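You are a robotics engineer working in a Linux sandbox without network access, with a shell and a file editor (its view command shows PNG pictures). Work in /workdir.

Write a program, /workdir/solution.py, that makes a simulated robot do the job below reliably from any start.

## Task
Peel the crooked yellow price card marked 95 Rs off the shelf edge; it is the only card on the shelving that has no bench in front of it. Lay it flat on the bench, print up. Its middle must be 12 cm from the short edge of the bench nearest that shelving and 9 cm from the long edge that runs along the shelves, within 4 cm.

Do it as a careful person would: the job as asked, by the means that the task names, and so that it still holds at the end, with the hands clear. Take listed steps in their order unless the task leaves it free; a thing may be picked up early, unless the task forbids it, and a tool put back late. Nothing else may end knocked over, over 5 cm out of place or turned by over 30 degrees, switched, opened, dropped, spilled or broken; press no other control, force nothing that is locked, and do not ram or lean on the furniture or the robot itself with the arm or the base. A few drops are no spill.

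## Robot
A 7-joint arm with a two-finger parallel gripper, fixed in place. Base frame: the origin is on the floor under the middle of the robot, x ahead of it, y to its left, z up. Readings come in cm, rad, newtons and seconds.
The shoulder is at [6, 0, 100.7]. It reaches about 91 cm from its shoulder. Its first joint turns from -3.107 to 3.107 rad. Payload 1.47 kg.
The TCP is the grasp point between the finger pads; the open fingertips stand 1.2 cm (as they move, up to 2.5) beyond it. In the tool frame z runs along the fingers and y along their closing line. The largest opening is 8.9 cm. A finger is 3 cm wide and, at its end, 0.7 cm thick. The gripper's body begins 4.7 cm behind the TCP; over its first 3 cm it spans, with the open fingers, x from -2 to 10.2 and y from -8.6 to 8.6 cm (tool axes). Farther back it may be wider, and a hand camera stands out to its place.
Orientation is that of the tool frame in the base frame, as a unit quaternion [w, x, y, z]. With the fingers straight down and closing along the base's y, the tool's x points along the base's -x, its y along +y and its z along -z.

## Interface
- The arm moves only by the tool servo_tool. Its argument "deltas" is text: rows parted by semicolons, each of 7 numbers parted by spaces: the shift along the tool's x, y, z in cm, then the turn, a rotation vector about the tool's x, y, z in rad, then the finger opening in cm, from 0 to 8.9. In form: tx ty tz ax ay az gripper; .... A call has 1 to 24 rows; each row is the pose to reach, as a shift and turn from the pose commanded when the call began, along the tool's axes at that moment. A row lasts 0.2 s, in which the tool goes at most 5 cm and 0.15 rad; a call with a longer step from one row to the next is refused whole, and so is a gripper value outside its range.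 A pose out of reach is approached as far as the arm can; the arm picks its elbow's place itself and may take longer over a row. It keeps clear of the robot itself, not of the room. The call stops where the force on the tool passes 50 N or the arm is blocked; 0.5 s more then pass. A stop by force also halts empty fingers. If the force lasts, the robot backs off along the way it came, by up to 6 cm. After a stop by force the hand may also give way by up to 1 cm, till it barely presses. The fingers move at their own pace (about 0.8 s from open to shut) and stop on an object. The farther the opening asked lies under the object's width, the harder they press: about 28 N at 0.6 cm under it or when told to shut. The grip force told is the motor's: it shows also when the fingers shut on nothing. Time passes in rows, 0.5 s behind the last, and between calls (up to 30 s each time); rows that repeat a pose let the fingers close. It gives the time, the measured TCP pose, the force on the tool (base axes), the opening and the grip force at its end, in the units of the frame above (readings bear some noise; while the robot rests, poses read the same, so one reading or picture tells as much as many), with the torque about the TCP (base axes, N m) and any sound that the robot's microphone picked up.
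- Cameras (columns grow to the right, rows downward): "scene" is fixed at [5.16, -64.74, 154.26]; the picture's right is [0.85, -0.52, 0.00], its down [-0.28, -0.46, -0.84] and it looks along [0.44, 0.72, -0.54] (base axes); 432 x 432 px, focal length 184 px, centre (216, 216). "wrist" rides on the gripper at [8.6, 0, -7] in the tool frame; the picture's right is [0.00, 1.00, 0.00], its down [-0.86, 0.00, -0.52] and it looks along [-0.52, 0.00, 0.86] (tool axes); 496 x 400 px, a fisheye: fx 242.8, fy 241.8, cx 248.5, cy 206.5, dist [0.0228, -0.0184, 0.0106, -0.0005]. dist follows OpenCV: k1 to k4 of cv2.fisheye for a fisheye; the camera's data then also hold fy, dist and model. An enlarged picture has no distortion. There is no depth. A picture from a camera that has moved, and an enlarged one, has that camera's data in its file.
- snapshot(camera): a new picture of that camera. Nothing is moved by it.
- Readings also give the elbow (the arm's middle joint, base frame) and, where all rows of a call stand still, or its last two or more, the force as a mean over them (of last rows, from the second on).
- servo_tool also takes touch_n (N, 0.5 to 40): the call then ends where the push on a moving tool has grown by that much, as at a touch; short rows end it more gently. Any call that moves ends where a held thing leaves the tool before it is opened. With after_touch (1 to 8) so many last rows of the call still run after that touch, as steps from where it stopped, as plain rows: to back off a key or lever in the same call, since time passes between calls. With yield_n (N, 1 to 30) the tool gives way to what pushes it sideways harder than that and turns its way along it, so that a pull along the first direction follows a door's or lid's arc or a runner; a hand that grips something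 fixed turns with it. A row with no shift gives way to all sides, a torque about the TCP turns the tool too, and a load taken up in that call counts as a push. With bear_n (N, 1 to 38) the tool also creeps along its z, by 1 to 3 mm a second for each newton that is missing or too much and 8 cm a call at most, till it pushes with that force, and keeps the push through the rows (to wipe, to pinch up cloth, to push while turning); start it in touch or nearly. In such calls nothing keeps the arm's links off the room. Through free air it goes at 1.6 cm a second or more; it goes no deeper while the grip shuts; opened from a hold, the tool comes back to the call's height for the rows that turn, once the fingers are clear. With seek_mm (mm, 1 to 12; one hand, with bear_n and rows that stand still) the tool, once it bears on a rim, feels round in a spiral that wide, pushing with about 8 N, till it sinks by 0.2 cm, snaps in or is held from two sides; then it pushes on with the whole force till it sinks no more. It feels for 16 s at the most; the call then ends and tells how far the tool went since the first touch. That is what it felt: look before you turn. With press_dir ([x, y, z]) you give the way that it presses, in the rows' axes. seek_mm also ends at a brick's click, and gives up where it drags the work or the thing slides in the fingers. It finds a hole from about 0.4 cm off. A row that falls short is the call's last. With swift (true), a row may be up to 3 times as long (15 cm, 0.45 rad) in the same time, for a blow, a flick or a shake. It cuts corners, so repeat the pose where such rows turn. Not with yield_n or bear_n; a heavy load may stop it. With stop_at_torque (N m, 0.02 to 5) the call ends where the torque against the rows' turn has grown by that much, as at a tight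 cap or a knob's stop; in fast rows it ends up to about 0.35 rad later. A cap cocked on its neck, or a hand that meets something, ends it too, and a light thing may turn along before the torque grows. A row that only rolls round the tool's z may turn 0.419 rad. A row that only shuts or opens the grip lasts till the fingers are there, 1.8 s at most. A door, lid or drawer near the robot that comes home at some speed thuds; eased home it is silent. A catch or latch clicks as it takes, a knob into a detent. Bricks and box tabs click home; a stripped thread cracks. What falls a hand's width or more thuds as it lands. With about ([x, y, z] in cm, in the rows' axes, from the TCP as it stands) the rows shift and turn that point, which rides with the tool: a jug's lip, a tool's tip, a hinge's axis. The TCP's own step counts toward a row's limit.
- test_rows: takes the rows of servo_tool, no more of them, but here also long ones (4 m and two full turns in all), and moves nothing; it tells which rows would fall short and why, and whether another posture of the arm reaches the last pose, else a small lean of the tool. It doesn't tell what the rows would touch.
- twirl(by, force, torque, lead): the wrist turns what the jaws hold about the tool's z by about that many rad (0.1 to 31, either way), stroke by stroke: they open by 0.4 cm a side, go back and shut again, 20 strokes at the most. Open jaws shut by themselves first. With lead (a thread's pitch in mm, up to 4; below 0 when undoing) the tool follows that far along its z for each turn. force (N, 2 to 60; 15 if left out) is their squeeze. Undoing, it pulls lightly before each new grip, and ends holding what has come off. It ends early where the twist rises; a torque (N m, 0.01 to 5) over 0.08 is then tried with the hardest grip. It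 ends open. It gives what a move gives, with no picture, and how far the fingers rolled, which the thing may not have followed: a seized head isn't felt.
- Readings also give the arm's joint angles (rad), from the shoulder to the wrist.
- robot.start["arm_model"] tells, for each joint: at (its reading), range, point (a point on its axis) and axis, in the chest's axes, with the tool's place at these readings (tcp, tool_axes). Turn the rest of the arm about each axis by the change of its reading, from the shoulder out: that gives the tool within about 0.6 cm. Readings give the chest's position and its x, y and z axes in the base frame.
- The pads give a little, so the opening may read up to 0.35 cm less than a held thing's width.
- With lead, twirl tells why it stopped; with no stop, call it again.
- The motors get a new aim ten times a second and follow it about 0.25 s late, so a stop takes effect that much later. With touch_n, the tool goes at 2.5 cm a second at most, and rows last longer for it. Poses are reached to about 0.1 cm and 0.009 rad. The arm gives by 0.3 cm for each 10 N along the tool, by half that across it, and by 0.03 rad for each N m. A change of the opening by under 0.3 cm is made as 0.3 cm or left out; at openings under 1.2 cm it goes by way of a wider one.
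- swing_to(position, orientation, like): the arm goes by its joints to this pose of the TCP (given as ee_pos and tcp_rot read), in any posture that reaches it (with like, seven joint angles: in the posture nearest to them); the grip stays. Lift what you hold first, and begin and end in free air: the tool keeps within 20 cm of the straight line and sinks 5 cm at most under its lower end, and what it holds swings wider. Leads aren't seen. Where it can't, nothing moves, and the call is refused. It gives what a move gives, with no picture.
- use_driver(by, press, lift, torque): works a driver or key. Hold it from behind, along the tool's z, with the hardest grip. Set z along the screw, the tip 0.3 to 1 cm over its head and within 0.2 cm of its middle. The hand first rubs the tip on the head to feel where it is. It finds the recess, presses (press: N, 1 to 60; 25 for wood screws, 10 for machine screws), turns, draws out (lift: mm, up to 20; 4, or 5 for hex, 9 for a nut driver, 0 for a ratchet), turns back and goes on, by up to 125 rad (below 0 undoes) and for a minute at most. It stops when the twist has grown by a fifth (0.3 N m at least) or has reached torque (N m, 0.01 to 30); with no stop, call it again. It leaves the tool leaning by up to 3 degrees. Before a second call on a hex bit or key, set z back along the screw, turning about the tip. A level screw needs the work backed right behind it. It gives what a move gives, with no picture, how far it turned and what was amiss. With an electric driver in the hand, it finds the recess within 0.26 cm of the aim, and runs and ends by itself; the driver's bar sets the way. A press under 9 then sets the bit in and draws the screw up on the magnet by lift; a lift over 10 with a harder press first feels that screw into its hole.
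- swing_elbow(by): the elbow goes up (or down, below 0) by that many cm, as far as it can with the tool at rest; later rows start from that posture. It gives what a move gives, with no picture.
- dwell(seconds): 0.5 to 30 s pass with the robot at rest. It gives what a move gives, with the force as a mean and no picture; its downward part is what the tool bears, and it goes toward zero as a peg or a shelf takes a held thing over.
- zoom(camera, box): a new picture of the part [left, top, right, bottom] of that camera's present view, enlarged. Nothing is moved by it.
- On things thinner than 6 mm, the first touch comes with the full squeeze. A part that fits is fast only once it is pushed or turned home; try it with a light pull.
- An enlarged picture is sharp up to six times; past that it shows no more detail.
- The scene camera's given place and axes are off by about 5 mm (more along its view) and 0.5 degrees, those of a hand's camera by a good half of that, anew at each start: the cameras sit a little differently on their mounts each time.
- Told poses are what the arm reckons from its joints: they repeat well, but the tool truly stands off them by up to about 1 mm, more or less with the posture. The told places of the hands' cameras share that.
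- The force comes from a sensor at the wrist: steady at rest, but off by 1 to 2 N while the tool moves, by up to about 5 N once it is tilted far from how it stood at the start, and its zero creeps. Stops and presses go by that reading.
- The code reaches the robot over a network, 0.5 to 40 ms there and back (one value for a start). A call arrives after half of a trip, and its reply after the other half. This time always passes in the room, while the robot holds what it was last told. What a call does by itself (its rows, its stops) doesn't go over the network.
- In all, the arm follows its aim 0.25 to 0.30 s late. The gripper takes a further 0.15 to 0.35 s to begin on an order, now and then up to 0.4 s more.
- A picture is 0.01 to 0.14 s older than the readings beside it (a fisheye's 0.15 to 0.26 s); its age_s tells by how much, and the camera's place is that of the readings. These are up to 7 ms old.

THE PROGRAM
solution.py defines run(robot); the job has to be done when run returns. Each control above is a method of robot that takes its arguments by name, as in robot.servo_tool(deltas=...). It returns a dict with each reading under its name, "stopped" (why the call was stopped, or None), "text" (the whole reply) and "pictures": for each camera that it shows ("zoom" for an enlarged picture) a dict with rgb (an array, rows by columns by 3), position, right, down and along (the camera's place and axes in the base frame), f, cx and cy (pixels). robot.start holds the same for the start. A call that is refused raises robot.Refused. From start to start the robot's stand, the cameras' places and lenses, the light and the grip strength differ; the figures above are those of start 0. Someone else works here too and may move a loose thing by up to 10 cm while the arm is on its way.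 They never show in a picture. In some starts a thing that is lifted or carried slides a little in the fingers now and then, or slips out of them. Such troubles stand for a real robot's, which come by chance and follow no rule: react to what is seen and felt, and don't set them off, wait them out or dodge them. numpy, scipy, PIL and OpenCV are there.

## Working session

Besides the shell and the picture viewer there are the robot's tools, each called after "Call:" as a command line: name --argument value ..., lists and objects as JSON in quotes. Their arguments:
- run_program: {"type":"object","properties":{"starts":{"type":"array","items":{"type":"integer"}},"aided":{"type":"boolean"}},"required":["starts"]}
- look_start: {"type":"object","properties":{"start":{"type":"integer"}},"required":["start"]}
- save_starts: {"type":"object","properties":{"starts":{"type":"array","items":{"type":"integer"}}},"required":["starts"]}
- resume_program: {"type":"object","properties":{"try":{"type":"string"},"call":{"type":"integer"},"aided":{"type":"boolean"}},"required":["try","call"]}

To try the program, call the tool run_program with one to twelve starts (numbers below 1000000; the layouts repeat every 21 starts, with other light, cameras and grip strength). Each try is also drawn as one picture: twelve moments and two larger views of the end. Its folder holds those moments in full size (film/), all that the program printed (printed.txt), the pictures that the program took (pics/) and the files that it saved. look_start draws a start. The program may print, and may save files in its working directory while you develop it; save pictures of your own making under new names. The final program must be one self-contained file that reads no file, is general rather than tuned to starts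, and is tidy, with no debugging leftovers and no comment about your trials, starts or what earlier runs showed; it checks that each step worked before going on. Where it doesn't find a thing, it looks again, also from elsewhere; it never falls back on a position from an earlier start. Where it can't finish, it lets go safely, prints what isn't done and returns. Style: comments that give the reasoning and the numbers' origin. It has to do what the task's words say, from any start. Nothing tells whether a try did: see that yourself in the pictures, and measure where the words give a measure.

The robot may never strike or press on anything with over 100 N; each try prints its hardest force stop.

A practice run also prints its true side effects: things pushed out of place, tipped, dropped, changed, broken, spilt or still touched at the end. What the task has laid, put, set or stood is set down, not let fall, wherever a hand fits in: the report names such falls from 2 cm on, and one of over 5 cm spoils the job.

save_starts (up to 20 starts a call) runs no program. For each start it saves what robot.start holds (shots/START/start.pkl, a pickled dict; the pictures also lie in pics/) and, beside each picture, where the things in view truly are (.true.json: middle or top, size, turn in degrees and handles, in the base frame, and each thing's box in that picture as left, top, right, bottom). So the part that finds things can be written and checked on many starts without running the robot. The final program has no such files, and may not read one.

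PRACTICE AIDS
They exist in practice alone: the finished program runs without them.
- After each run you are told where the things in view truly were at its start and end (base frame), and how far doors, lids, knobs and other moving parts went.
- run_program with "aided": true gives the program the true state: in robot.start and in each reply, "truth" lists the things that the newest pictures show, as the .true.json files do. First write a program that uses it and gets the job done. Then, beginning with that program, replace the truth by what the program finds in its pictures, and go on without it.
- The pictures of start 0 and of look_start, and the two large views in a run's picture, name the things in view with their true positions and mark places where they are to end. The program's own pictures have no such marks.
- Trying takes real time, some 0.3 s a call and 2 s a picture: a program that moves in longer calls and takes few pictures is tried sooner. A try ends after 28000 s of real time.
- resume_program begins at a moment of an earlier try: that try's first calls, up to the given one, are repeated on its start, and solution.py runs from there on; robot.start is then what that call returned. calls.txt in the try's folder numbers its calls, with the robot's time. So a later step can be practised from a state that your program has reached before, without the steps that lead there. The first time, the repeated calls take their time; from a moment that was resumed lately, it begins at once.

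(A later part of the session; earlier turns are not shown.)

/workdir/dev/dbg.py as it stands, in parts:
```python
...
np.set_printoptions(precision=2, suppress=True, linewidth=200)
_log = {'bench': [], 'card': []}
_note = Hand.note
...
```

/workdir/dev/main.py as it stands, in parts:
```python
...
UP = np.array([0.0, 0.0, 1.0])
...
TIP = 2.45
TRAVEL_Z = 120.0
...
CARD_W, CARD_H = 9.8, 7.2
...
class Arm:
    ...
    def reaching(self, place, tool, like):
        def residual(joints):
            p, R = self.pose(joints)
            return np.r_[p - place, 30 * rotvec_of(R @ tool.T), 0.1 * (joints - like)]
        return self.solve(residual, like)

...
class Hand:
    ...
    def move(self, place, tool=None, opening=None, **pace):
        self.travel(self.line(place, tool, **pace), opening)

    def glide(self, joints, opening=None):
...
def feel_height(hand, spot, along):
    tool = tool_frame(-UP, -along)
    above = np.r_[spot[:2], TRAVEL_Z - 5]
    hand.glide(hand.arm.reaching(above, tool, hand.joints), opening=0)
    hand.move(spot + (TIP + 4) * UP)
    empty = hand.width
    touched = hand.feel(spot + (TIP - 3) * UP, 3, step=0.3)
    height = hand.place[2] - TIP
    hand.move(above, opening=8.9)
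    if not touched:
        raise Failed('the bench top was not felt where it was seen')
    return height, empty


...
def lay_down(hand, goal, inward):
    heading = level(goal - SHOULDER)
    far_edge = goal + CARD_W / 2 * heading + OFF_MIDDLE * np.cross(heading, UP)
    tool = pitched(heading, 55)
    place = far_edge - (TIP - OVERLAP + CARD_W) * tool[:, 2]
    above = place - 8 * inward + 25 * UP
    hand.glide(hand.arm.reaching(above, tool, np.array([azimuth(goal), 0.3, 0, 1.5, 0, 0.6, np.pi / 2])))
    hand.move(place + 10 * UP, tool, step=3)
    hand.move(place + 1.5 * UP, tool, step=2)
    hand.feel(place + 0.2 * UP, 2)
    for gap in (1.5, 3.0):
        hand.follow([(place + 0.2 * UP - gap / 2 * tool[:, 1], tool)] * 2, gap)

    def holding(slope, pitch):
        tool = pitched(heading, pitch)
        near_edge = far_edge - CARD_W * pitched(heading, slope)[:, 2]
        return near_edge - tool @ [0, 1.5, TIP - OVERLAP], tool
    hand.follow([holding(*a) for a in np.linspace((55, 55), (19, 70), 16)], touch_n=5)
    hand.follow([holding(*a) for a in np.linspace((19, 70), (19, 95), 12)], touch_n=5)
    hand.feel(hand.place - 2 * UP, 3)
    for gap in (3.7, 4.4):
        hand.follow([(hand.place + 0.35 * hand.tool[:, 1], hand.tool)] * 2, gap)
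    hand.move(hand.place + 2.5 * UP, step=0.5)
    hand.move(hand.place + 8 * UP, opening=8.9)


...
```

Call:
run_program --starts '[0]' --aided true

```text
start 0: the program ran to its end; ended at 86 s after 55 calls; force stops 0; side effects: none; picture: runs/016_start0/film.png
truly, at the start (base frame, cm): price card middle [57.0, 27.8, 125.3], turned -45.0 degrees; pricing bench top top [97.6, -50.9, 80.0], turned -45.0 degrees; toilet cleaner bottle middle [56.7, 43.6, 100.0], turned -35.0 degrees; toilet cleaner bottle middle [59.3, 37.7, 138.8], turned -39.0 degrees; toilet cleaner bottle middle [45.4, 52.9, 138.8], turned -42.0 degrees; bath cleaner bottle middle [33.7, 63.9, 100.0], turned -48.0 degrees; toilet cleaner bottle middle [69.5, 29.0, 138.8], turned -37.0 degrees; nozzle cap middle [58.2, 38.6, 149.6], turned -39.0 degrees; bleach bottle middle [55.7, 57.4, 140.8], turned -15.0 degrees; bath cleaner bottle middle [45.0, 68.8, 100.0], turned -37.0 degrees; spray bottle trigger middle [38.8, -15.8, 102.5], turned to -0.0 degrees (shut 0.0, open 20.0)
truly, at the end (base frame, cm): price card middle [68.7, 0.8, 80.0], turned 1.0 degrees; pricing bench top top [97.6, -50.9, 80.0], turned -45.0 degrees; spray bottle middle [42.1, -17.3, 93.5], turned -25.0 degrees; hand wash pouch middle [90.7, 6.9, 103.1], turned -43.0 degrees; blank price card middle [85.0, -21.0, 84.4], turned -45.0 degrees; price card middle [81.5, -24.5, 84.4], turned -45.0 degrees; price card middle [93.3, -8.5, 86.8], turned -45.0 degrees; sponge middle [53.0, -27.6, 81.6]; card block middle [81.3, -24.7, 81.3], turned -45.0 degrees; price card middle [78.0, -28.1, 84.4], turned -45.0 degrees; price card middle [88.7, -3.9, 125.5], turned -45.0 degrees;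 stock card middle [68.6, -41.7, 80.0], turned -45.0 degrees
truly, parts that move: spray bottle trigger turns from 0 (shut) to 20 (open) degrees: -0 at the start, -0 to -0 on the way, -0 at the end
07/24 q[ 0.04  0.28 -0.03  2.19  0.22  0.07  1.35]  CARD [69.8, 1.1, 85.3] tilt 55 yaw -3.0 tool [-1.8   0.04  5.18]
feel<lay_down          t68.1 p[66.94 -0.85 88.39] F[-0.8 -0.6  1.4] w0.07/24 q[ 0.01  0.31 -0.    2.19  0.24  0.03  1.32]  CARD [69.9, 1.0, 84.1] tilt 55 yaw -3.0 tool [-1.77  0.02  5.24]
lay_down<run           t69.6 p[67.46 -0.77 88.62] F[-0.2 -0.4 -0.4] w1.49/0 q[ 0.07  0.32 -0.06  2.17  0.22  0.05  1.36]  CARD [70.0, 1.0, 84.0] tilt 54 yaw -4.0 tool [-1.76  0.54  5.25]
lay_down<run           t70.6 p[68.12 -0.85 89.12] F[-0.3 -0.3 -0.5] w3.00/0 q[ 0.05  0.32 -0.05  2.14  0.22  0.07  1.35]  CARD [70.1, 0.8, 84.1] tilt 53 yaw -5.0 tool [-1.63  1.22  5.26]
lay_down<run           t74.4 p[64.68 -0.77 83.76] F[-0.1 -0.3 -0.6] w3.00/0 q[ 0.1   0.37 -0.12  2.09  0.15  0.33  1.42]  CARD [68.2, 0.9, 81.6] tilt 17 yaw -3.0 tool [-1.59 -2.59  3.26]
lay_down<run           t76.4 p[64.76 -0.97 83.7 ] F[ 0.4 -0.2 -0.3] w2.84/0 q[ 0.12  0.44 -0.14  1.92  0.12  0.62  1.45] stopped in row 7: the force on the tool changed by as much as was asked; the commanded pose now lies on the row's line, as far along as the tool got CARD [68.7, 0.8, 80.0] tilt 0 yaw 1.0 tool [-1.69 -3.24  4.36]
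feel<lay_down          t78.6 p[64.8  -0.99 82.83] F[-0.2  0.   0.2] w2.84/0 q[ 0.11  0.45 -0.14  1.92  0.12  0.6   1.45] stopped in row 8: the force on the tool changed by as much as was asked; the commanded pose now lies on the row's line, as far along as the tool got CARD [68.7, 0.8, 80.0] tilt 0 yaw 1.0 tool [-1.72 -3.36  3.49]
lay_down<run           t79.5 p[64.42 -0.97 82.82] F[0.9 0.3 1.5] w3.73/0 q[ 0.12  0.44 -0.14  1.93  0.12  0.59  1.45]  CARD [68.7, 0.8, 80.0] tilt 0 yaw 1.0 tool [-1.69 -3.73  3.55]
lay_down<run           t81.1 p[64.09 -0.99 82.78] F[ 0.9 -0.3  1.7] w4.46/0 q[ 0.12  0.43 -0.14  1.95  0.12  0.59  1.45]  CARD [68.7, 0.8, 80.0] tilt 0 yaw 1.0 tool [-1.71 -4.07  3.56]
move<lay_down          t82.9 p[64.05 -0.98 85.17] F[-0.3 -0.5 -0.2] w4.46/0 q[ 0.12  0.39 -0.15  1.94  0.11  0.64  1.46]  CARD [68.7, 0.8, 80.0] tilt 0 yaw 1.0 tool [-1.69 -3.68  5.93]
move<lay_down          t84.6 p[64.01 -0.98 93.2 ] F[ 0.1 -0.3 -0.2] w8.88/0 q[ 0.14  0.28 -0.17  1.85  0.07  0.84  1.49]  CARD [68.7, 0.8, 80.0] tilt 0 yaw 1.0 tool [-1.71 -2.32 13.82]
CARDFIT 1 [68.69  0.83 79.87] x [ 1.    0.02 -0.  ] z [ 0. -0.  1.]
end Card(centre=array([68.69,  0.83, 79.87]), axes=array([[ 1.  , -0.02,  0.  ],
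       [ 0.02,  1.  , -0.  ],
       [-0.  ,  0.  ,  1.  ]])) [67.6   1.2  80.01]
```

```bash
cd /workdir; cut -c1-260 runs/016_start0/printed.txt | head -42
```

```text
run<run                t0.0 p[ 38.37  27.45 112.07] F[0. 0. 0.] w8.88/0 q[ 0.71 -0.17 -0.01  1.78  0.    1.53 -2.44]  CARD [57.0, 27.8, 125.3] tilt 90 yaw -45.0 tool [-18.63   0.35 -13.23]
move<find_task         t1.1 p[ 38.37  27.4  119.96] F[-0.1  0.1 -0.5] w8.88/0 q[ 0.7  -0.09  0.    1.46  0.    1.76 -2.44]  CARD [57.0, 27.8, 125.3] tilt 90 yaw -45.0 tool [-18.64   0.41  -5.3 ]
glide<look_from        t3.4 p[ 41.05  -0.52 135.41] F[-0.5 -0.1 -0.4] w8.88/0 q[ 0.54 -0.75 -0.24  1.81 -0.33  1.32 -2.77]  CARD [57.0, 27.8, 125.3] tilt 90 yaw -45.0 tool [-1.12 27.82 19.58]
CARDFIT 1 [ 56.93  27.59 125.23] x [ 0.62 -0.63  0.47] z [-0.71 -0.7  -0.01]
CARDFIT 1 [ 88.76  -3.86 125.38] x [ 0.57 -0.57 -0.59] z [-0.71 -0.71 -0.  ]
CARDFIT 1 [ 98.08 -36.4   80.  ] x [ 0.76 -0.66  0.  ] z [-0.  0.  1.]
CARDFIT 1 [113.72 -29.08 125.54] x [ 0.6  -0.6  -0.53] z [-0.71 -0.71 -0.  ]
glide<look_from        t8.4 p[ 33.3    5.11 119.66] F[ 0.  -0.2 -0.1] w8.88/0 q[ 0.18 -1.06 -0.13  2.37  0.18  1.27 -1.55]  CARD [57.0, 27.8, 125.3] tilt 90 yaw -45.0 tool [19.69 22.56 14.54]
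glide<look_from        t10.9 p[ 47.26   1.73 117.96] F[-0.1 -0.3  0.2] w8.88/0 q[ 0.19 -0.46 -0.28  2.01  0.31  1.27 -1.37]  CARD [57.0, 27.8, 125.3] tilt 90 yaw -45.0 tool [27.96  0.88  6.78]
glide<look_from        t13.9 p[ 46.07 -11.04 117.17] F[-0.1 -0.1 -0.3] w8.88/0 q[ 0.02 -0.43 -0.54  2.03  0.58  1.33 -1.19]  CARD [57.0, 27.8, 125.3] tilt 90 yaw -45.0 tool [ 25.75 -24.86  20.32]
CORNER (array([65.55, 16.06, 79.5 ]), np.float32(9.778911))
glide<feel_height      t19.9 p[ 64.76  -1.58 115.01] F[-0.3  0.2  0.1] w0.00/21 q[ 0.1   0.63 -0.33  0.62  0.2   1.91 -2.45]  CARD [88.7, -3.9, 125.5] tilt 90 yaw -45.0 tool [-18.54  15.24 -10.61]
move<feel_height       t22.3 p[64.78 -1.61 85.8 ] F[ 0.2 -0.1 -0.2] w0.00/21 q[ 0.24  0.53 -0.32  1.67  0.19  0.98 -2.5 ]  CARD [81.5, -24.5, 84.4] tilt 86 yaw -45.0 tool [-28.02  -4.34   1.27]
feel<feel_height       t25.6 p[64.8  -1.55 82.46] F[-0.5  0.   0.7] w0.00/20 q[ 0.25  0.58 -0.33  1.69  0.23  0.91 -2.52] stopped in row 14: the force on the tool changed by as much as was asked; the commanded pose now lies on the row's line, as far along as t
move<feel_height       t28.0 p[ 64.65  -1.69 114.99] F[ 0.1 -0.1 -0.4] w8.88/0 q[ 0.09  0.61 -0.29  0.66  0.18  1.89 -2.45]  CARD [88.7, -3.9, 125.5] tilt 90 yaw -45.0 tool [-18.47  15.5  -10.59]
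glide<look_from        t31.9 p[ 41.25  21.08 133.21] F[-0.3 -0.4 -0.6] w8.88/0 q[ 0.7  -0.71 -0.03  2.06 -0.37  0.87 -2.92]  CARD [57.0, 27.8, 125.3] tilt 90 yaw -45.0 tool [-3.22  0.3  18.58]
glide<look_from        t34.9 p[ 41.66  25.38 128.81] F[-0.4 -0.4 -0.7] w8.88/0 q[ 0.29 -0.78  0.33  2.34 -0.59  0.47 -2.04]  CARD [57.0, 27.8, 125.3] tilt 90 yaw -45.0 tool [-1.65  0.17 15.84]
move<measure_card      t39.7 p[ 42.92  24.88 118.83] F[-0.2 -1.2 -1.3] w2.48/0 q[ 0.68  0.2   0.53  2.15 -1.77  2.26 -0.96]  CARD [57.0, 27.8, 125.3] tilt 90 yaw -45.0 tool [-1.84 12.12  9.92]
CARDFIT 3 [ 56.93  27.77 125.26] x [ 0.62 -0.62  0.47] z [-0.71 -0.71 -0.  ]
move<pinch             t42.2 p[ 51.47  33.23 118.81] F[ 0.  -1.  -1.5] w2.48/0 q[ 0.74  0.54  0.43  1.69 -2.02  2.23 -1.15]  CARD [57.0, 27.8, 125.3] tilt 90 yaw -45.0 tool [-2.08  0.16  9.89]
feel<pinch             t44.7 p[ 54.44  30.18 121.22] F[ 0.  -1.1 -1.9] w2.48/0 q[ 0.67  0.46  0.41  1.73 -2.04  2.13 -1.16]  CARD [57.0, 27.8, 125.3] tilt 90 yaw -45.0 tool [-1.95  0.15  5.  ]
grip<pinch             t46.3 p[ 54.43  30.19 121.22] F[ 0.1 -1.  -1.9] w0.07/23 q[ 0.67  0.46  0.41  1.73 -2.04  2.13 -1.16]  CARD [56.9, 27.7, 125.2] tilt 90 yaw -45.0 tool [-1.86  0.01  4.97]
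peel<run               t49.9 p[ 52.84  28.07 121.22] F[ 0.3 -0.7 -1.7] w0.07/23 q[ 0.58  0.18  0.43  2.08 -2.05  1.88 -0.96]  CARD [55.9, 26.3, 125.3] tilt 90 yaw -30.0 tool [-1.94  0.01  5.04]
move<peel              t52.5 p[ 45.72  20.98 121.22] F[ 0.  -0.6 -1.8] w0.07/23 q[ 0.59 -0.15  0.44  2.42 -1.91  1.83 -0.89]  CARD [48.8, 19.2, 125.3] tilt 90 yaw -30.0 tool [-1.93  0.01  5.06]
glide<lay_down         t58.0 p[ 54.42   5.66 116.66] F[-0.1 -0.4 -0.8] w0.07/23 q[ 0.34 -0.03  0.12  1.68 -0.74  1.54  0.15]  CARD [54.0, 1.9, 112.8] tilt 132 yaw -66.0 tool [-1.91 -0.07  5.06]
glide<lay_down         t62.4 p[ 61.21  -6.53 113.11] F[-0.1 -0.1 -0.5] w0.07/23 q[ 0.04 -0.17 -0.17  2.01  0.1   0.7   1.36]  CARD [64.1, -4.7, 108.8] tilt 55 yaw -3.0 tool [-1.77  0.09  5.21]
move<lay_down          t64.2 p[66.86 -0.68 98.07] F[-0.3 -0.4 -0.2] w0.07/23 q[ 0.09  0.12 -0.1   2.12  0.1   0.29  1.45]  CARD [69.8, 1.2, 93.8] tilt 55 yaw -3.0 tool [-1.81  0.02  5.21]
move<lay_down          t66.0 p[66.89 -0.77 89.56] F[-0.1  0.1 -0.2] w0.07/24 q[ 0.04  0.28 -0.03  2.19  0.22  0.07  1.35]  CARD [69.8, 1.1, 85.3] tilt 55 yaw -3.0 tool [-1.8   0.04  5.18]
feel<lay_down          t68.1 p[66.94 -0.85 88.39] F[-0.8 -0.6  1.4] w0.07/24 q[ 0.01  0.31 -0.    2.19  0.24  0.03  1.32]  CARD [69.9, 1.0, 84.1] tilt 55 yaw -3.0 tool [-1.77  0.02  5.24]
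lay_down<run           t69.6 p[67.46 -0.77 88.62] F[-0.2 -0.4 -0.4] w1.49/0 q[ 0.07  0.32 -0.06  2.17  0.22  0.05  1.36]  CARD [70.0, 1.0, 84.0] tilt 54 yaw -4.0 tool [-1.76  0.54  5.25]
lay_down<run           t70.6 p[68.12 -0.85 89.12] F[-0.3 -0.3 -0.5] w3.00/0 q[ 0.05  0.32 -0.05  2.14  0.22  0.07  1.35]  CARD [70.1, 0.8, 84.1] tilt 53 yaw -5.0 tool [-1.63  1.22  5.26]
lay_down<run           t74.4 p[64.68 -0.77 83.76] F[-0.1 -0.3 -0.6] w3.00/0 q[ 0.1   0.37 -0.12  2.09  0.15  0.33  1.42]  CARD [68.2, 0.9, 81.6] tilt 17 yaw -3.0 tool [-1.59 -2.59  3.26]
lay_down<run           t76.4 p[64.76 -0.97 83.7 ] F[ 0.4 -0.2 -0.3] w2.84/0 q[ 0.12  0.44 -0.14  1.92  0.12  0.62  1.45] stopped in row 7: the force on the tool changed by as much as was asked; the commanded pose now lies on the row's line, as far along as the
feel<lay_down          t78.6 p[64.8  -0.99 82.83] F[-0.2  0.   0.2] w2.84/0 q[ 0.11  0.45 -0.14  1.92  0.12  0.6   1.45] stopped in row 8: the force on the tool changed by as much as was asked; the commanded pose now lies on the row's line, as far along as the
lay_down<run           t79.5 p[64.42 -0.97 82.82] F[0.9 0.3 1.5] w3.73/0 q[ 0.12  0.44 -0.14  1.93  0.12  0.59  1.45]  CARD [68.7, 0.8, 80.0] tilt 0 yaw 1.0 tool [-1.69 -3.73  3.55]
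lay_down<run           t81.1 p[64.09 -0.99 82.78] F[ 0.9 -0.3  1.7] w4.46/0 q[ 0.12  0.43 -0.14  1.95  0.12  0.59  1.45]  CARD [68.7, 0.8, 80.0] tilt 0 yaw 1.0 tool [-1.71 -4.07  3.56]
move<lay_down          t82.9 p[64.05 -0.98 85.17] F[-0.3 -0.5 -0.2] w4.46/0 q[ 0.12  0.39 -0.15  1.94  0.11  0.64  1.46]  CARD [68.7, 0.8, 80.0] tilt 0 yaw 1.0 tool [-1.69 -3.68  5.93]
move<lay_down          t84.6 p[64.01 -0.98 93.2 ] F[ 0.1 -0.3 -0.2] w8.88/0 q[ 0.14  0.28 -0.17  1.85  0.07  0.84  1.49]  CARD [68.7, 0.8, 80.0] tilt 0 yaw 1.0 tool [-1.71 -2.32 13.82]
CARDFIT 1 [68.69  0.83 79.87] x [ 1.    0.02 -0.  ] z [ 0. -0.  1.]
end Card(centre=array([68.69,  0.83, 79.87]), axes=array([[ 1.  , -0.02,  0.  ],
       [ 0.02,  1.  , -0.  ],
       [-0.  ,  0.  ,  1.  ]])) [67.6   1.2  80.01]
```

View /workdir/runs/016_start0/film.png

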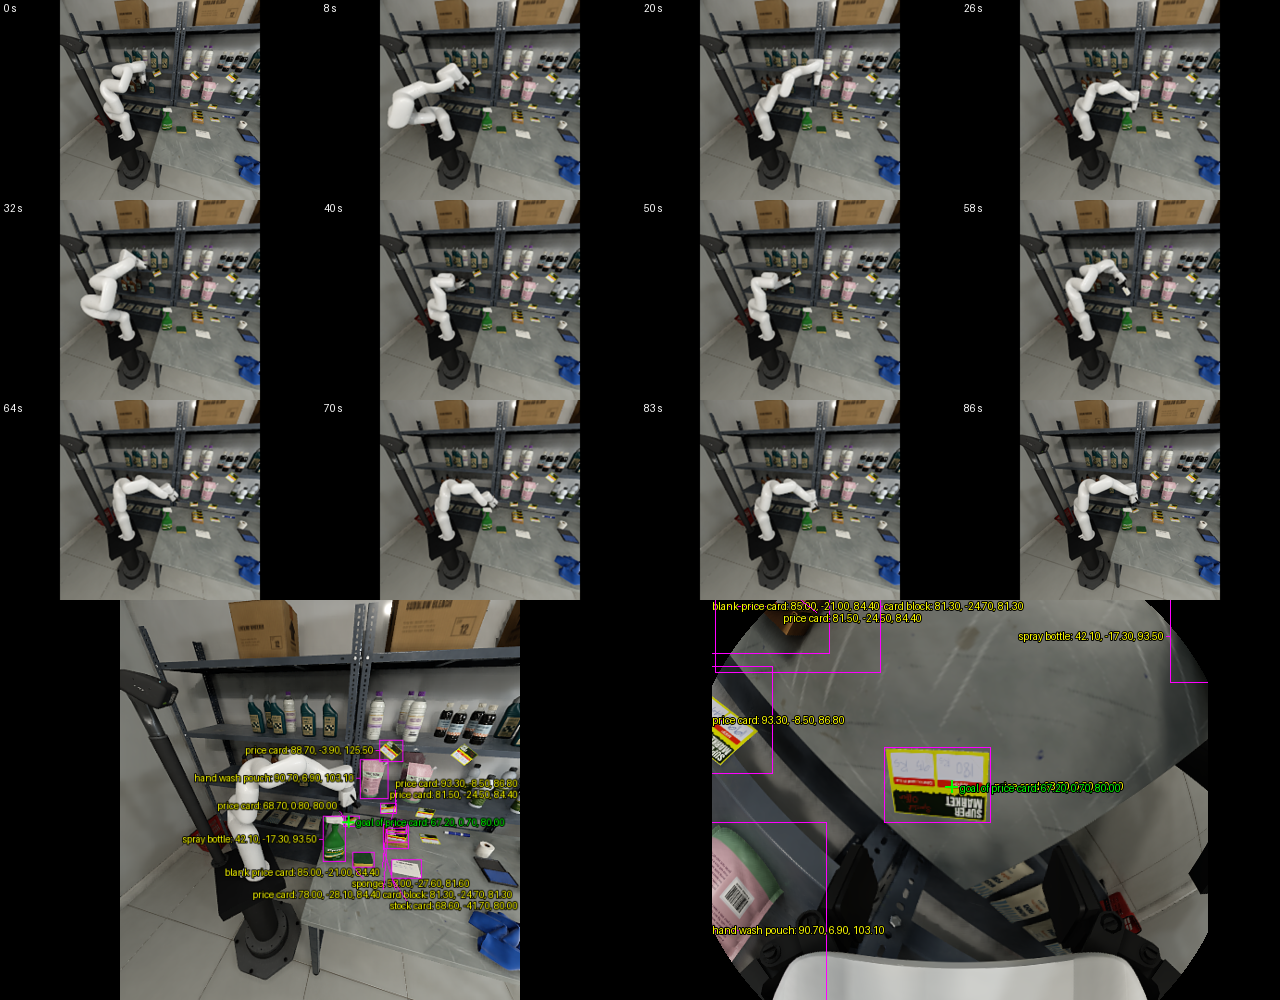

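```bash
cd /workdir; python3 - <<'E'
s=open('dev/main.py').read()
s=s.replace("""    above = np.r_[spot[:2], TRAVEL_Z - 5]
    hand.glide(hand.arm.reaching(above, tool, hand.joints), opening=0)
    hand.move(spot + (TIP + 4) * UP)
""","""    above = hand.arm.reaching(spot + 28 * UP, tool, hand.joints)
    hand.glide(above, opening=0)
    hand.move(spot + (TIP + 4) * UP, tool)
""").replace("    hand.move(above, opening=8.9)\n","    hand.move(hand.place + 4 * UP)\n    hand.glide(above, opening=8.9)\n")
s=s.replace("far_edge = goal + CARD_W / 2 * heading","far_edge = goal + (CARD_W / 2 - 1) * heading")
open('dev/main.py','w').write(s)
s=open('dev/dbg.py').read()
s=s.replace("_log = {","_out = open('log.txt', 'w')\n_print = print\ndef print(*a):\n    _print(*a, file=_out); _out.flush()\n    if str(a[0]).startswith(('Not', 'Done')): _print(*a)\n_log = {").replace("s or ''","(s or '')[:60]")
open('dev/dbg.py','w').write(s)
E
cat dev/main.py dev/dbg.py > solution.py
cat > dev/summ.py <<'E'
import sys,glob,re,numpy as np
# per-run digest of log.txt
for d in sorted(glob.glob('runs/%s_start*'%sys.argv[1]),key=lambda s:int(s.split('start')[1])):
    L=open(d+'/log.txt').read().splitlines()
    print('==',d)
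    for l in L:
        if l.startswith('CORNER'): print('  ',l[:70])
        if l.startswith('CARDFIT') and not l.startswith('CARDFIT 1'): print('  ',l[:40])
        if l.startswith(('Not','Done')) or 'stopped' in l and 'changed by' not in l: print('  !',l[:250])
    out=[]
    for l in L:
        if l.startswith(('feel<pinch','grip<pinch','move<peel','feel<lay_down')):
            out.append(l.split()[0][:9]+' '+re.search(r' F\[.*?\] w\S+',l).group(0)+' '+(re.search(r'tool \[.*',l).group(0) if 'tool [' in l else ''))
    print('   '+' | '.join(re.sub(' +',' ',o) for o in out))
E
```

```text
(no output)
```

Call:
run_program --starts '[1,2,3,4,5,6,7,8,9,10,11,12]' --aided true

```text
start 1: the program ran to its end; ended at 93 s after 56 calls; force stops 0; side effects: none; picture: runs/017_start1/film.png
truly, at the start (base frame, cm): price card middle [64.1, 34.8, 125.3], turned -45.0 degrees; pricing bench top top [104.7, -43.8, 80.0], turned -45.0 degrees; spray bottle middle [49.1, -10.2, 93.5], turned -25.0 degrees; sponge middle [60.1, -20.5, 81.6]
truly, at the end (base frame, cm): price card middle [75.1, 8.6, 80.0], turned 8.0 degrees; spray bottle middle [49.1, -10.2, 93.5], turned -25.0 degrees; hand wash pouch middle [97.8, 14.0, 103.1], turned -43.0 degrees; blank price card middle [92.1, -13.9, 84.4], turned -45.0 degrees; price card middle [88.6, -17.5, 84.4], turned -45.0 degrees; sponge middle [60.1, -20.5, 81.6]; price card middle [100.4, -1.4, 86.8], turned -45.0 degrees; card block middle [88.4, -17.6, 81.3], turned -45.0 degrees; price card middle [95.8, 3.2, 125.5], turned -45.0 degrees; stock card middle [75.7, -34.6, 80.0], turned -45.0 degrees
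truly, parts that move: spray bottle trigger turns from 0 (shut) to 20 (open) degrees: -0 at the start, -0 to -0 on the way, -0 at the end

start 2: the program ran to its end; ended at 95 s after 58 calls; force stops 0; side effects: none; picture: runs/017_start2/film.png
truly, at the start (base frame, cm): price card middle [60.5, 31.3, 125.3], turned -45.0 degrees; pricing bench top top [101.1, -47.3, 80.0], turned -45.0 degrees; spray bottle trigger middle [42.3, -12.2, 102.5], turned to -0.0 degrees (shut 0.0, open 20.0); spray bottle middle [45.6, -13.8, 93.5], turned -25.0 degrees; sponge middle [56.6, -24.0, 81.6]; stock card middle [72.1, -38.2, 80.0], turned -45.0 degrees; price card middle [81.5, -24.5, 84.4], turned -45.0 degrees
truly, at the end (base frame, cm): price card middle [70.8, 5.2, 80.0], turned 6.0 degrees; spray bottle middle [45.6, -13.8, 93.5], turned -25.0 degrees; hand wash pouch middle [94.3, 10.4, 103.1], turned -43.0 degrees; sponge middle [56.6, -24.0, 81.6]; blank price card middle [88.6, -17.5, 84.4], turned -45.0 degrees; price card middle [85.0, -21.0, 84.4], turned -45.0 degrees; price card middle [96.8, -5.0, 86.8], turned -45.0 degrees; card block middle [84.9, -21.2, 81.3], turned -45.0 degrees; price card middle [92.2, -0.4, 125.5], turned -45.0 degrees; stock card middle [72.1, -38.2, 80.0], turned -45.0 degrees
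truly, parts that move: spray bottle trigger turns from 0 (shut) to 20 (open) degrees: -0 at the start, -0 to -0 on the way, -0 at the end

start 3: the program ran to its end; ended at 96 s after 58 calls; force stops 0; side effects: none; picture: runs/017_start3/film.png
truly, at the start (base frame, cm): price card middle [57.0, 27.8, 125.3], turned -45.0 degrees; pricing bench top top [97.6, -50.9, 80.0], turned -45.0 degrees; spray bottle trigger middle [38.8, -15.8, 102.5], turned to -0.0 degrees (shut 0.0, open 20.0); spray bottle middle [42.1, -17.3, 93.5], turned -25.0 degrees; sponge middle [53.0, -27.6, 81.6]; stock card middle [68.6, -41.7, 80.0], turned -45.0 degrees; price card middle [78.0, -28.1, 84.4], turned -45.0 degrees; price card middle [81.5, -24.6, 84.4], turned -45.0 degrees; card block middle [81.3, -24.7, 81.3], turned -45.0 degrees; blank price card middle [85.0, -21.0, 84.4], turned -45.0 degrees
truly, at the end (base frame, cm): price card middle [66.7, 1.2, 80.0], turned 2.0 degrees; spray bottle middle [42.1, -17.3, 93.5], turned -25.0 degrees; hand wash pouch middle [90.7, 6.9, 103.1], turned -43.0 degrees; spray bottle trigger middle [38.8, -15.8, 102.5], turned to -0.0 degrees (shut 0.0, open 20.0); sponge middle [53.0, -27.6, 81.6]; blank price card middle [85.0, -21.0, 84.4], turned -45.0 degrees; price card middle [81.5, -24.6, 84.4], turned -45.0 degrees; price card middle [93.3, -8.5, 86.8], turned -45.0 degrees; card block middle [81.3, -24.7, 81.3], turned -45.0 degrees; price card middle [88.7, -3.9, 125.5], turned -45.0 degrees; stock card middle [68.6, -41.7, 80.0], turned -45.0 degrees
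truly, parts that move: spray bottle trigger turns from 0 (shut) to 20 (open) degrees: -0 at the start, -0 to -0 on the way, -0 at the end

start 4: the program ran to its end; ended at 96 s after 58 calls; force stops 0; side effects: none; picture: runs/017_start4/film.png
truly, at the start (base frame, cm): price card middle [64.1, 34.8, 125.3], turned -45.0 degrees; pricing bench top top [104.7, -43.8, 80.0], turned -45.0 degrees; spray bottle trigger middle [45.8, -8.7, 102.5], turned to -0.0 degrees (shut 0.0, open 20.0); spray bottle middle [49.1, -10.2, 93.5], turned -25.0 degrees; sponge middle [60.1, -20.5, 81.6]
truly, at the end (base frame, cm): price card middle [74.4, 8.4, 80.0], turned 7.0 degrees; spray bottle middle [49.1, -10.2, 93.5], turned -25.0 degrees; hand wash pouch middle [97.8, 14.0, 103.1], turned -43.0 degrees; blank price card middle [92.1, -13.9, 84.4], turned -45.0 degrees; price card middle [88.6, -17.5, 84.4], turned -45.0 degrees; sponge middle [60.1, -20.5, 81.6]; price card middle [100.4, -1.4, 86.8], turned -45.0 degrees; card block middle [88.4, -17.6, 81.3], turned -45.0 degrees; price card middle [95.8, 3.2, 125.5], turned -45.0 degrees; stock card middle [75.7, -34.6, 80.0], turned -45.0 degrees
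truly, parts that move: spray bottle trigger turns from 0 (shut) to 20 (open) degrees: -0 at the start, -0 to -0 on the way, -0 at the end

start 5: the program ran to its end; ended at 88 s after 56 calls; force stops 0; side effects: none; picture: runs/017_start5/film.png
truly, at the start (base frame, cm): price card middle [60.6, 31.3, 125.3], turned -45.0 degrees; pricing bench top top [101.1, -47.4, 80.0], turned -45.0 degrees; spray bottle trigger middle [42.3, -12.2, 102.5], turned to -0.0 degrees (shut 0.0, open 20.0); spray bottle middle [45.6, -13.8, 93.5], turned -25.0 degrees; sponge middle [56.6, -24.0, 81.6]
truly, at the end (base frame, cm): price card middle [69.9, 4.0, 80.0], turned 4.0 degrees; spray bottle middle [45.6, -13.8, 93.5], turned -25.0 degrees; spray bottle trigger middle [42.3, -12.2, 102.5], turned to -0.0 degrees (shut 0.0, open 20.0); hand wash pouch middle [94.3, 10.4, 103.1], turned -43.0 degrees; sponge middle [56.6, -24.0, 81.6]; blank price card middle [88.6, -17.5, 84.4], turned -45.0 degrees; price card middle [85.0, -21.0, 84.4], turned -45.0 degrees; price card middle [96.8, -5.0, 86.8], turned -45.0 degrees; card block middle [84.9, -21.2, 81.3], turned -45.0 degrees; price card middle [92.2, -0.4, 125.5], turned -45.0 degrees; stock card middle [72.1, -38.2, 80.0], turned -45.0 degrees
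truly, parts that move: spray bottle trigger turns from 0 (shut) to 20 (open) degrees: -0 at the start, -0 to -0 on the way, -0 at the end

start 6: the program ran to its end; ended at 96 s after 58 calls; force stops 0; side effects: none; picture: runs/017_start6/film.png
truly, at the start (base frame, cm): price card middle [57.0, 27.8, 125.3], turned -45.0 degrees; pricing bench top top [97.6, -50.9, 80.0], turned -45.0 degrees; spray bottle trigger middle [38.8, -15.8, 102.5], turned to -0.0 degrees (shut 0.0, open 20.0); spray bottle middle [42.1, -17.3, 93.5], turned -25.0 degrees; sponge middle [53.0, -27.6, 81.6]; stock card middle [68.6, -41.7, 80.0], turned -45.0 degrees; price card middle [78.0, -28.1, 84.4], turned -45.0 degrees; price card middle [81.5, -24.5, 84.4], turned -45.0 degrees; card block middle [81.3, -24.7, 81.3], turned -45.0 degrees
truly, at the end (base frame, cm): price card middle [66.6, 1.6, 80.0], turned 2.0 degrees; spray bottle middle [42.1, -17.3, 93.5], turned -25.0 degrees; hand wash pouch middle [90.7, 6.9, 103.1], turned -43.0 degrees; spray bottle trigger middle [38.8, -15.8, 102.5], turned to -0.0 degrees (shut 0.0, open 20.0); sponge middle [53.0, -27.6, 81.6]; blank price card middle [85.0, -21.0, 84.4], turned -45.0 degrees; price card middle [81.5, -24.5, 84.4], turned -45.0 degrees; price card middle [93.3, -8.5, 86.8], turned -45.0 degrees; card block middle [81.3, -24.7, 81.3], turned -45.0 degrees; price card middle [88.7, -3.9, 125.5], turned -45.0 degrees; stock card middle [68.6, -41.7, 80.0], turned -45.0 degrees; toilet cleaner bottle middle [56.7, 43.6, 100.0], turned -35.0 degrees
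truly, parts that move: spray bottle trigger turns from 0 (shut) to 20 (open) degrees: -0 at the start, -0 to -0 on the way, -0 at the end

start 7: the program ran to its end; ended at 98 s after 58 calls; force stops 0; side effects: none; picture: runs/017_start7/film.png
truly, at the start (base frame, cm): price card middle [64.1, 34.8, 125.3], turned -45.0 degrees; pricing bench top top [104.7, -43.8, 80.0], turned -45.0 degrees; spray bottle middle [49.1, -10.3, 93.5], turned -25.0 degrees; sponge middle [60.1, -20.5, 81.6]
truly, at the end (base frame, cm): price card middle [73.1, 8.3, 80.0], turned 8.0 degrees; spray bottle middle [49.1, -10.3, 93.5], turned -25.0 degrees; hand wash pouch middle [97.8, 13.9, 103.1], turned -43.0 degrees; sponge middle [60.1, -20.5, 81.6]; blank price card middle [92.1, -14.0, 84.4], turned -45.0 degrees; price card middle [88.6, -17.5, 84.4], turned -45.0 degrees; price card middle [100.4, -1.5, 86.8], turned -45.0 degrees; card block middle [88.4, -17.7, 81.3], turned -45.0 degrees; price card middle [95.8, 3.1, 125.5], turned -45.0 degrees; stock card middle [75.7, -34.6, 80.0], turned -45.0 degrees
truly, parts that move: spray bottle trigger turns from 0 (shut) to 20 (open) degrees: -0 at the start, -0 to -0 on the way, -0 at the end

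start 8: the program ran to its end; ended at 85 s after 56 calls; force stops 0; side effects: none; picture: runs/017_start8/film.png
truly, at the start (base frame, cm): price card middle [60.5, 31.3, 125.3], turned -45.0 degrees; pricing bench top top [101.1, -47.3, 80.0], turned -45.0 degrees; spray bottle trigger middle [42.3, -12.2, 102.5], turned to -0.0 degrees (shut 0.0, open 20.0); nozzle cap middle [59.1, 48.0, 110.8], turned -35.0 degrees; toilet cleaner bottle middle [60.3, 47.2, 100.0], turned -35.0 degrees; spray bottle middle [45.6, -13.8, 93.5], turned -25.0 degrees; toilet cleaner bottle middle [62.8, 41.2, 138.8], turned -39.0 degrees
truly, at the end (base frame, cm): price card middle [70.4, 4.5, 80.0], turned 4.0 degrees; spray bottle middle [45.6, -13.8, 93.5], turned -25.0 degrees; hand wash pouch middle [94.3, 10.4, 103.1], turned -43.0 degrees; spray bottle trigger middle [42.3, -12.2, 102.5], turned to -0.0 degrees (shut 0.0, open 20.0); sponge middle [56.6, -24.0, 81.6]; blank price card middle [88.6, -17.5, 84.4], turned -45.0 degrees; price card middle [85.0, -21.0, 84.4], turned -45.0 degrees; price card middle [96.8, -5.0, 86.8], turned -45.0 degrees; card block middle [84.9, -21.2, 81.3], turned -45.0 degrees; price card middle [92.2, -0.4, 125.5], turned -45.0 degrees; stock card middle [72.1, -38.2, 80.0], turned -45.0 degrees
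truly, parts that move: spray bottle trigger turns from 0 (shut) to 20 (open) degrees: -0 at the start, -0 to -0 on the way, -0 at the end

start 9: the program ran to its end; ended at 86 s after 56 calls; force stops 0; side effects: none; picture: runs/017_start9/film.png
truly, at the start (base frame, cm): price card middle [57.0, 27.8, 125.3], turned -45.0 degrees; pricing bench top top [97.6, -50.9, 80.0], turned -45.0 degrees; spray bottle middle [42.1, -17.3, 93.5], turned -25.0 degrees; toilet cleaner bottle middle [56.7, 43.6, 100.0], turned -35.0 degrees; sponge middle [53.0, -27.6, 81.6]
truly, at the end (base frame, cm): price card middle [66.6, 1.2, 80.0], turned 2.0 degrees; spray bottle middle [42.1, -17.3, 93.5], turned -25.0 degrees; hand wash pouch middle [90.7, 6.9, 103.1], turned -43.0 degrees; sponge middle [53.0, -27.6, 81.6]; blank price card middle [85.0, -21.0, 84.4], turned -45.0 degrees; price card middle [81.5, -24.5, 84.4], turned -45.0 degrees; price card middle [93.3, -8.5, 86.8], turned -45.0 degrees; card block middle [81.3, -24.7, 81.3], turned -45.0 degrees; price card middle [88.7, -3.9, 125.5], turned -45.0 degrees; stock card middle [68.6, -41.7, 80.0], turned -45.0 degrees
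truly, parts that move: spray bottle trigger turns from 0 (shut) to 20 (open) degrees: -0 at the start, -0 to -0 on the way, -0 at the end

start 10: the program ran to its end; ended at 88 s after 56 calls; force stops 0; side effects: none; picture: runs/017_start10/film.png
truly, at the start (base frame, cm): price card middle [64.1, 34.8, 125.3], turned -45.0 degrees; pricing bench top top [104.7, -43.8, 80.0], turned -45.0 degrees; spray bottle trigger middle [45.8, -8.7, 102.5], turned to -0.0 degrees (shut 0.0, open 20.0); spray bottle middle [49.1, -10.2, 93.5], turned -25.0 degrees; sponge middle [60.1, -20.5, 81.6]
truly, at the end (base frame, cm): price card middle [74.6, 8.3, 80.0], turned 8.0 degrees; spray bottle middle [49.1, -10.2, 93.5], turned -25.0 degrees; hand wash pouch middle [97.8, 14.0, 103.1], turned -43.0 degrees; spray bottle trigger middle [45.8, -8.7, 102.5], turned to -0.0 degrees (shut 0.0, open 20.0); blank price card middle [92.1, -13.9, 84.4], turned -45.0 degrees; sponge middle [60.1, -20.5, 81.6]; price card middle [88.6, -17.5, 84.4], turned -45.0 degrees; price card middle [100.4, -1.4, 86.8], turned -45.0 degrees; card block middle [88.4, -17.6, 81.3], turned -45.0 degrees; price card middle [95.8, 3.2, 125.5], turned -45.0 degrees; stock card middle [75.7, -34.6, 80.0], turned -45.0 degrees
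truly, parts that move: spray bottle trigger turns from 0 (shut) to 20 (open) degrees: -0 at the start, -0 to -0 on the way, -0 at the end

start 11: the program ran to its end; ended at 99 s after 58 calls; force stops 0; side effects: none; picture: runs/017_start11/film.png
truly, at the start (base frame, cm): price card middle [60.6, 31.3, 125.3], turned -45.0 degrees; pricing bench top top [101.1, -47.4, 80.0], turned -45.0 degrees; spray bottle middle [45.6, -13.8, 93.5], turned -25.0 degrees; sponge middle [56.6, -24.0, 81.6]
truly, at the end (base frame, cm): price card middle [69.6, 5.0, 80.0], turned 6.0 degrees; spray bottle middle [45.6, -13.8, 93.5], turned -25.0 degrees; hand wash pouch middle [94.3, 10.4, 103.1], turned -43.0 degrees; sponge middle [56.6, -24.0, 81.6]; blank price card middle [88.6, -17.5, 84.4], turned -45.0 degrees; price card middle [85.0, -21.0, 84.4], turned -45.0 degrees; price card middle [96.8, -5.0, 86.8], turned -45.0 degrees; card block middle [84.9, -21.2, 81.3], turned -45.0 degrees; price card middle [92.2, -0.4, 125.5], turned -45.0 degrees; stock card middle [72.1, -38.2, 80.0], turned -45.0 degrees
truly, parts that move: spray bottle trigger turns from 0 (shut) to 20 (open) degrees: -0 at the start, -0 to -0 on the way, -0 at the end

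start 12: the program ran to its end; ended at 84 s after 56 calls; force stops 0; side effects: none; picture: runs/017_start12/film.png
truly, at the start (base frame, cm): price card middle [57.0, 27.8, 125.3], turned -45.0 degrees; pricing bench top top [97.6, -50.9, 80.0], turned -45.0 degrees; spray bottle trigger middle [38.8, -15.8, 102.5], turned to -0.0 degrees (shut 0.0, open 20.0); spray bottle middle [42.1, -17.3, 93.5], turned -25.0 degrees; nozzle cap middle [55.6, 44.4, 110.8], turned -35.0 degrees; toilet cleaner bottle middle [56.7, 43.6, 100.0], turned -35.0 degrees; toilet cleaner bottle middle [59.3, 37.7, 138.8], turned -39.0 degrees
truly, at the end (base frame, cm): price card middle [66.8, 1.1, 80.0], turned 2.0 degrees; spray bottle middle [42.1, -17.3, 93.5], turned -25.0 degrees; hand wash pouch middle [90.7, 6.9, 103.1], turned -43.0 degrees; sponge middle [53.0, -27.6, 81.6]; blank price card middle [85.0, -21.0, 84.4], turned -45.0 degrees; price card middle [81.5, -24.6, 84.4], turned -45.0 degrees; price card middle [93.3, -8.5, 86.8], turned -45.0 degrees; card block middle [81.3, -24.7, 81.3], turned -45.0 degrees; stock card middle [68.6, -41.7, 80.0], turned -45.0 degrees
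truly, parts that move: spray bottle trigger turns from 0 (shut) to 20 (open) degrees: -0 at the start, -0 to -0 on the way, -0 at the end
```

```bash
cd /workdir; python3 dev/summ.py 017 | cut -c1-330
```

```text
== runs/017_start1
   CORNER (array([72.85, 23.42, 79.5 ]), np.float32(9.427218))
   CARDFIT 3 [ 63.94  34.92 125.28] x [ 0.6
   feel<pinc F[ 3.8 1.2 -0.4] w2.44/0 tool [-1.98 0. 5.14] | grip<pinc F[ 4. 0.8 -0.6] w0.09/23 tool [-1.99 -0.02 5.15] | move<peel F[ 4.3 1.5 -0.1] w0.09/23 tool [-1.94 0.03 5.05] | feel<lay_ F[0.9 0.7 0.9] w0.09/23 tool [-1.98 -0.01 5.04] | feel<lay_ F[ 0.5 -0.3 0.4] w2.96/0 tool [-1.93 -3.08 4.04]
== runs/017_start2
   CORNER (array([68.66, 19.76, 80.  ]), np.float32(9.491123))
   CARDFIT 3 [ 60.35  31.33 125.13] x [ 0.6
   feel<pinc F[0.1 0.1 0. ] w2.44/0 tool [-2.16 0.15 5.15] | grip<pinc F[0.1 0.2 0. ] w0.08/23 tool [-2.1 0.07 5.11] | move<peel F[ 0.3 0.3 -0.3] w0.08/23 tool [-2.12 0.02 5.09] | feel<lay_ F[-0.2 0.1 0. ] w0.08/24 tool [-2.08 -0.13 5.03] | feel<lay_ F[-0.5 -0.1 0.4] w2.96/0 tool [-2.22 -3.37 3.51]
== runs/017_start3
   CORNER (array([65.33, 16.27, 80.  ]), np.float32(8.917879))
   CARDFIT 3 [ 56.88  27.73 125.21] x [ 0.6
   feel<pinc F[-0.1 0.6 0.6] w2.52/0 tool [-2.05 0.13 4.96] | grip<pinc F[-0.2 0.5 0.7] w0.09/24 tool [-2.04 0.01 4.97] | move<peel F[-0.1 0.6 0.8] w0.09/23 tool [-2.01 0.04 4.94] | feel<lay_ F[0.2 0.2 0.3] w0.09/23 tool [-1.92 -0.11 4.93] | feel<lay_ F[0.3 0.3 1.5] w3.13/2 tool [-1.89 -2.82 2.96]
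== runs/017_start4
   CORNER (array([72.84, 23.59, 79.5 ]), np.float32(8.446432))
   CARDFIT 3 [ 64.    34.81 125.16] x [ 0.6
   feel<pinc F[-0.1 -0.6 -0.3] w2.44/0 tool [-2.06 0.11 4.99] | grip<pinc F[-0.3 -0.8 -0.3] w0.08/23 tool [-2.08 0.03 4.94] | move<peel F[ 0.2 -0.7 -0.2] w0.08/24 tool [-2.1 0.01 4.88] | feel<lay_ F[0.3 0.4 0.7] w0.08/23 tool [-1.51 -0.05 5.26] | feel<lay_ F[ 0.4 -0.1 1.2] w3.08/3 tool [-1.84 -2.9 3.05]
== runs/017_start5
   CORNER (array([68.58, 19.02, 80.5 ]), np.float32(8.221355))
   CARDFIT 3 [ 60.45  31.33 125.49] x [ 0.6
   feel<pinc F[-0.1 -1.4 2.1] w2.45/0 tool [-1.8 0.08 5.04] | grip<pinc F[-0.1 -1.3 2. ] w0.07/23 tool [-1.73 0.01 4.93] | move<peel F[ 0. -1.4 2.5] w0.07/23 tool [-1.79 -0.03 4.96] | feel<lay_ F[ 0. -0.5 0.9] w0.07/23 tool [-1.77 0.16 4.99] | feel<lay_ F[ 0.1 -0.4 1.8] w3.08/4 tool [-1.83 -2.62 3.16]
== runs/017_start6
   CORNER (array([65.25, 16.46, 80.  ]), np.float32(8.723025))
   CARDFIT 3 [ 56.87  27.67 125.18] x [ 0.6
   feel<pinc F[-0.3 0. 0.4] w2.48/0 tool [-2.16 0.23 4.94] | grip<pinc F[0. 0.3 0.5] w0.08/21 tool [-2.06 -0.05 4.9 ] | move<peel F[-0.1 -0.1 0.5] w0.08/20 tool [-2.12 -0.07 4.91] | feel<lay_ F[-0.4 0.2 0.2] w0.08/20 tool [-2.07 0. 4.98] | feel<lay_ F[-0.1 0.1 1.4] w3.08/4 tool [-2.07 -2.61 3.1 ]
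== runs/017_start7
   CORNER (array([71.87, 23.19, 80.  ]), np.float32(8.813007))
   CARDFIT 3 [ 63.96  34.73 125.21] x [ 0.6
   feel<pinc F[-1.9 0.4 0.6] w2.52/0 tool [-2.13 0.2 5.05] | grip<pinc F[-1.7 0.4 0.6] w0.08/23 tool [-2.11 -0.01 5.02] | move<peel F[-2.1 0.2 0.6] w0.08/24 tool [-2.05 -0.02 4.96] | feel<lay_ F[-1. 0.2 -0.4] w0.08/23 tool [-2.01 -0.05 5. ] | feel<lay_ F[-0.5 0.3 1. ] w3.17/3 tool [-2.12 -2.62 2.95]
== runs/017_start8
   CORNER (array([69.02, 19.32, 80.  ]), np.float32(7.562591))
   CARDFIT 3 [ 60.61  31.25 125.39] x [ 0.6
   feel<pinc F[0.1 0.1 0. ] w2.50/0 tool [-1.99 -0. 4.84] | grip<pinc F[-0.1 0.2 0.3] w0.08/23 tool [-2.01 -0. 4.83] | move<peel F[-0.3 0.1 0.3] w0.08/23 tool [-1.91 0.02 4.85] | feel<lay_ F[0.2 0.2 0.1] w0.08/24 tool [-2. 0.07 4.96] | feel<lay_ F[0. 0.1 1.5] w3.12/3 tool [-2.06 -2.66 3.16]
== runs/017_start9
   CORNER (array([65.1, 16.1, 80. ]), np.float32(9.941215))
   CARDFIT 3 [ 57.05  27.69 125.32] x [ 0.6
   feel<pinc F[ 1.6 -3.4 -4.3] w2.52/0 tool [-1.99 0.03 4.74] | grip<pinc F[ 1.5 -3.6 -4.6] w0.07/24 tool [-1.99 0.02 4.75] | move<peel F[ 1.9 -3.6 -4.1] w0.07/24 tool [-1.98 0.04 4.8 ] | feel<lay_ F[ 0.9 -0.2 -0.5] w0.07/23 tool [-2.01 0.01 4.8 ] | feel<lay_ F[0.2 0. 1.1] w3.12/2 tool [-1.92 -2.44 3.08]
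== runs/017_start10
   CORNER (array([72.66, 22.91, 80.  ]), np.float32(10.37986))
   CARDFIT 3 [ 64.03  34.72 125.27] x [ 0.6
   feel<pinc F[ 4. -3.4 1.2] w2.54/0 tool [-1.91 0.18 4.87] | grip<pinc F[ 3.9 -3.6 1.3] w0.08/18 tool [-1.95 0.02 4.99] | move<peel F[ 4.5 -3.4 0.9] w0.08/18 tool [-1.98 0.04 4.91] | feel<lay_ F[ 2.3 -0.6 -0.1] w0.08/18 tool [-2.01 -0.02 4.99] | feel<lay_ F[1.2 0.1 0.8] w3.08/3 tool [-2.06 -2.87 3.06]
== runs/017_start11
   CORNER (array([68.53, 19.73, 80.  ]), np.float32(8.57124))
   CARDFIT 3 [ 60.42  31.21 125.23] x [ 0.6
   feel<pinc F[-0.8 -2.1 -3.8] w2.52/0 tool [-2.1 0.12 5.02] | grip<pinc F[-0.6 -1.8 -3.6] w0.09/23 tool [-2.09 -0.01 5.05] | move<peel F[-1. -2.2 -3.7] w0.09/23 tool [-2.06 -0.03 5.12] | feel<lay_ F[-1.1 -0.6 -0.1] w0.09/23 tool [-2.02 0.04 5.08] | feel<lay_ F[-0.2 -0.1 1.6] w3.13/4 tool [-2.16 -2.75 3.01]
== runs/017_start12
   CORNER (array([65.38, 15.79, 80.  ]), np.float32(10.260413))
   CARDFIT 3 [ 56.91  27.73 125.2 ] x [ 0.6
   feel<pinc F[-0.1 -0.6 -1.5] w2.51/0 tool [-2.1 0.23 4.95] | grip<pinc F[ 0.3 -0.9 -1.4] w0.07/23 tool [-1.97 0.02 4.97] | move<peel F[ 0. -0.8 -1.2] w0.07/23 tool [-1.96 -0.01 4.96] | feel<lay_ F[ 0.1 -0.4 -0.1] w0.07/23 tool [-1.98 0.04 4.91] | feel<lay_ F[-0.1 0.1 1.6] w3.14/2 tool [-2.08 -2.67 3. ]
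```

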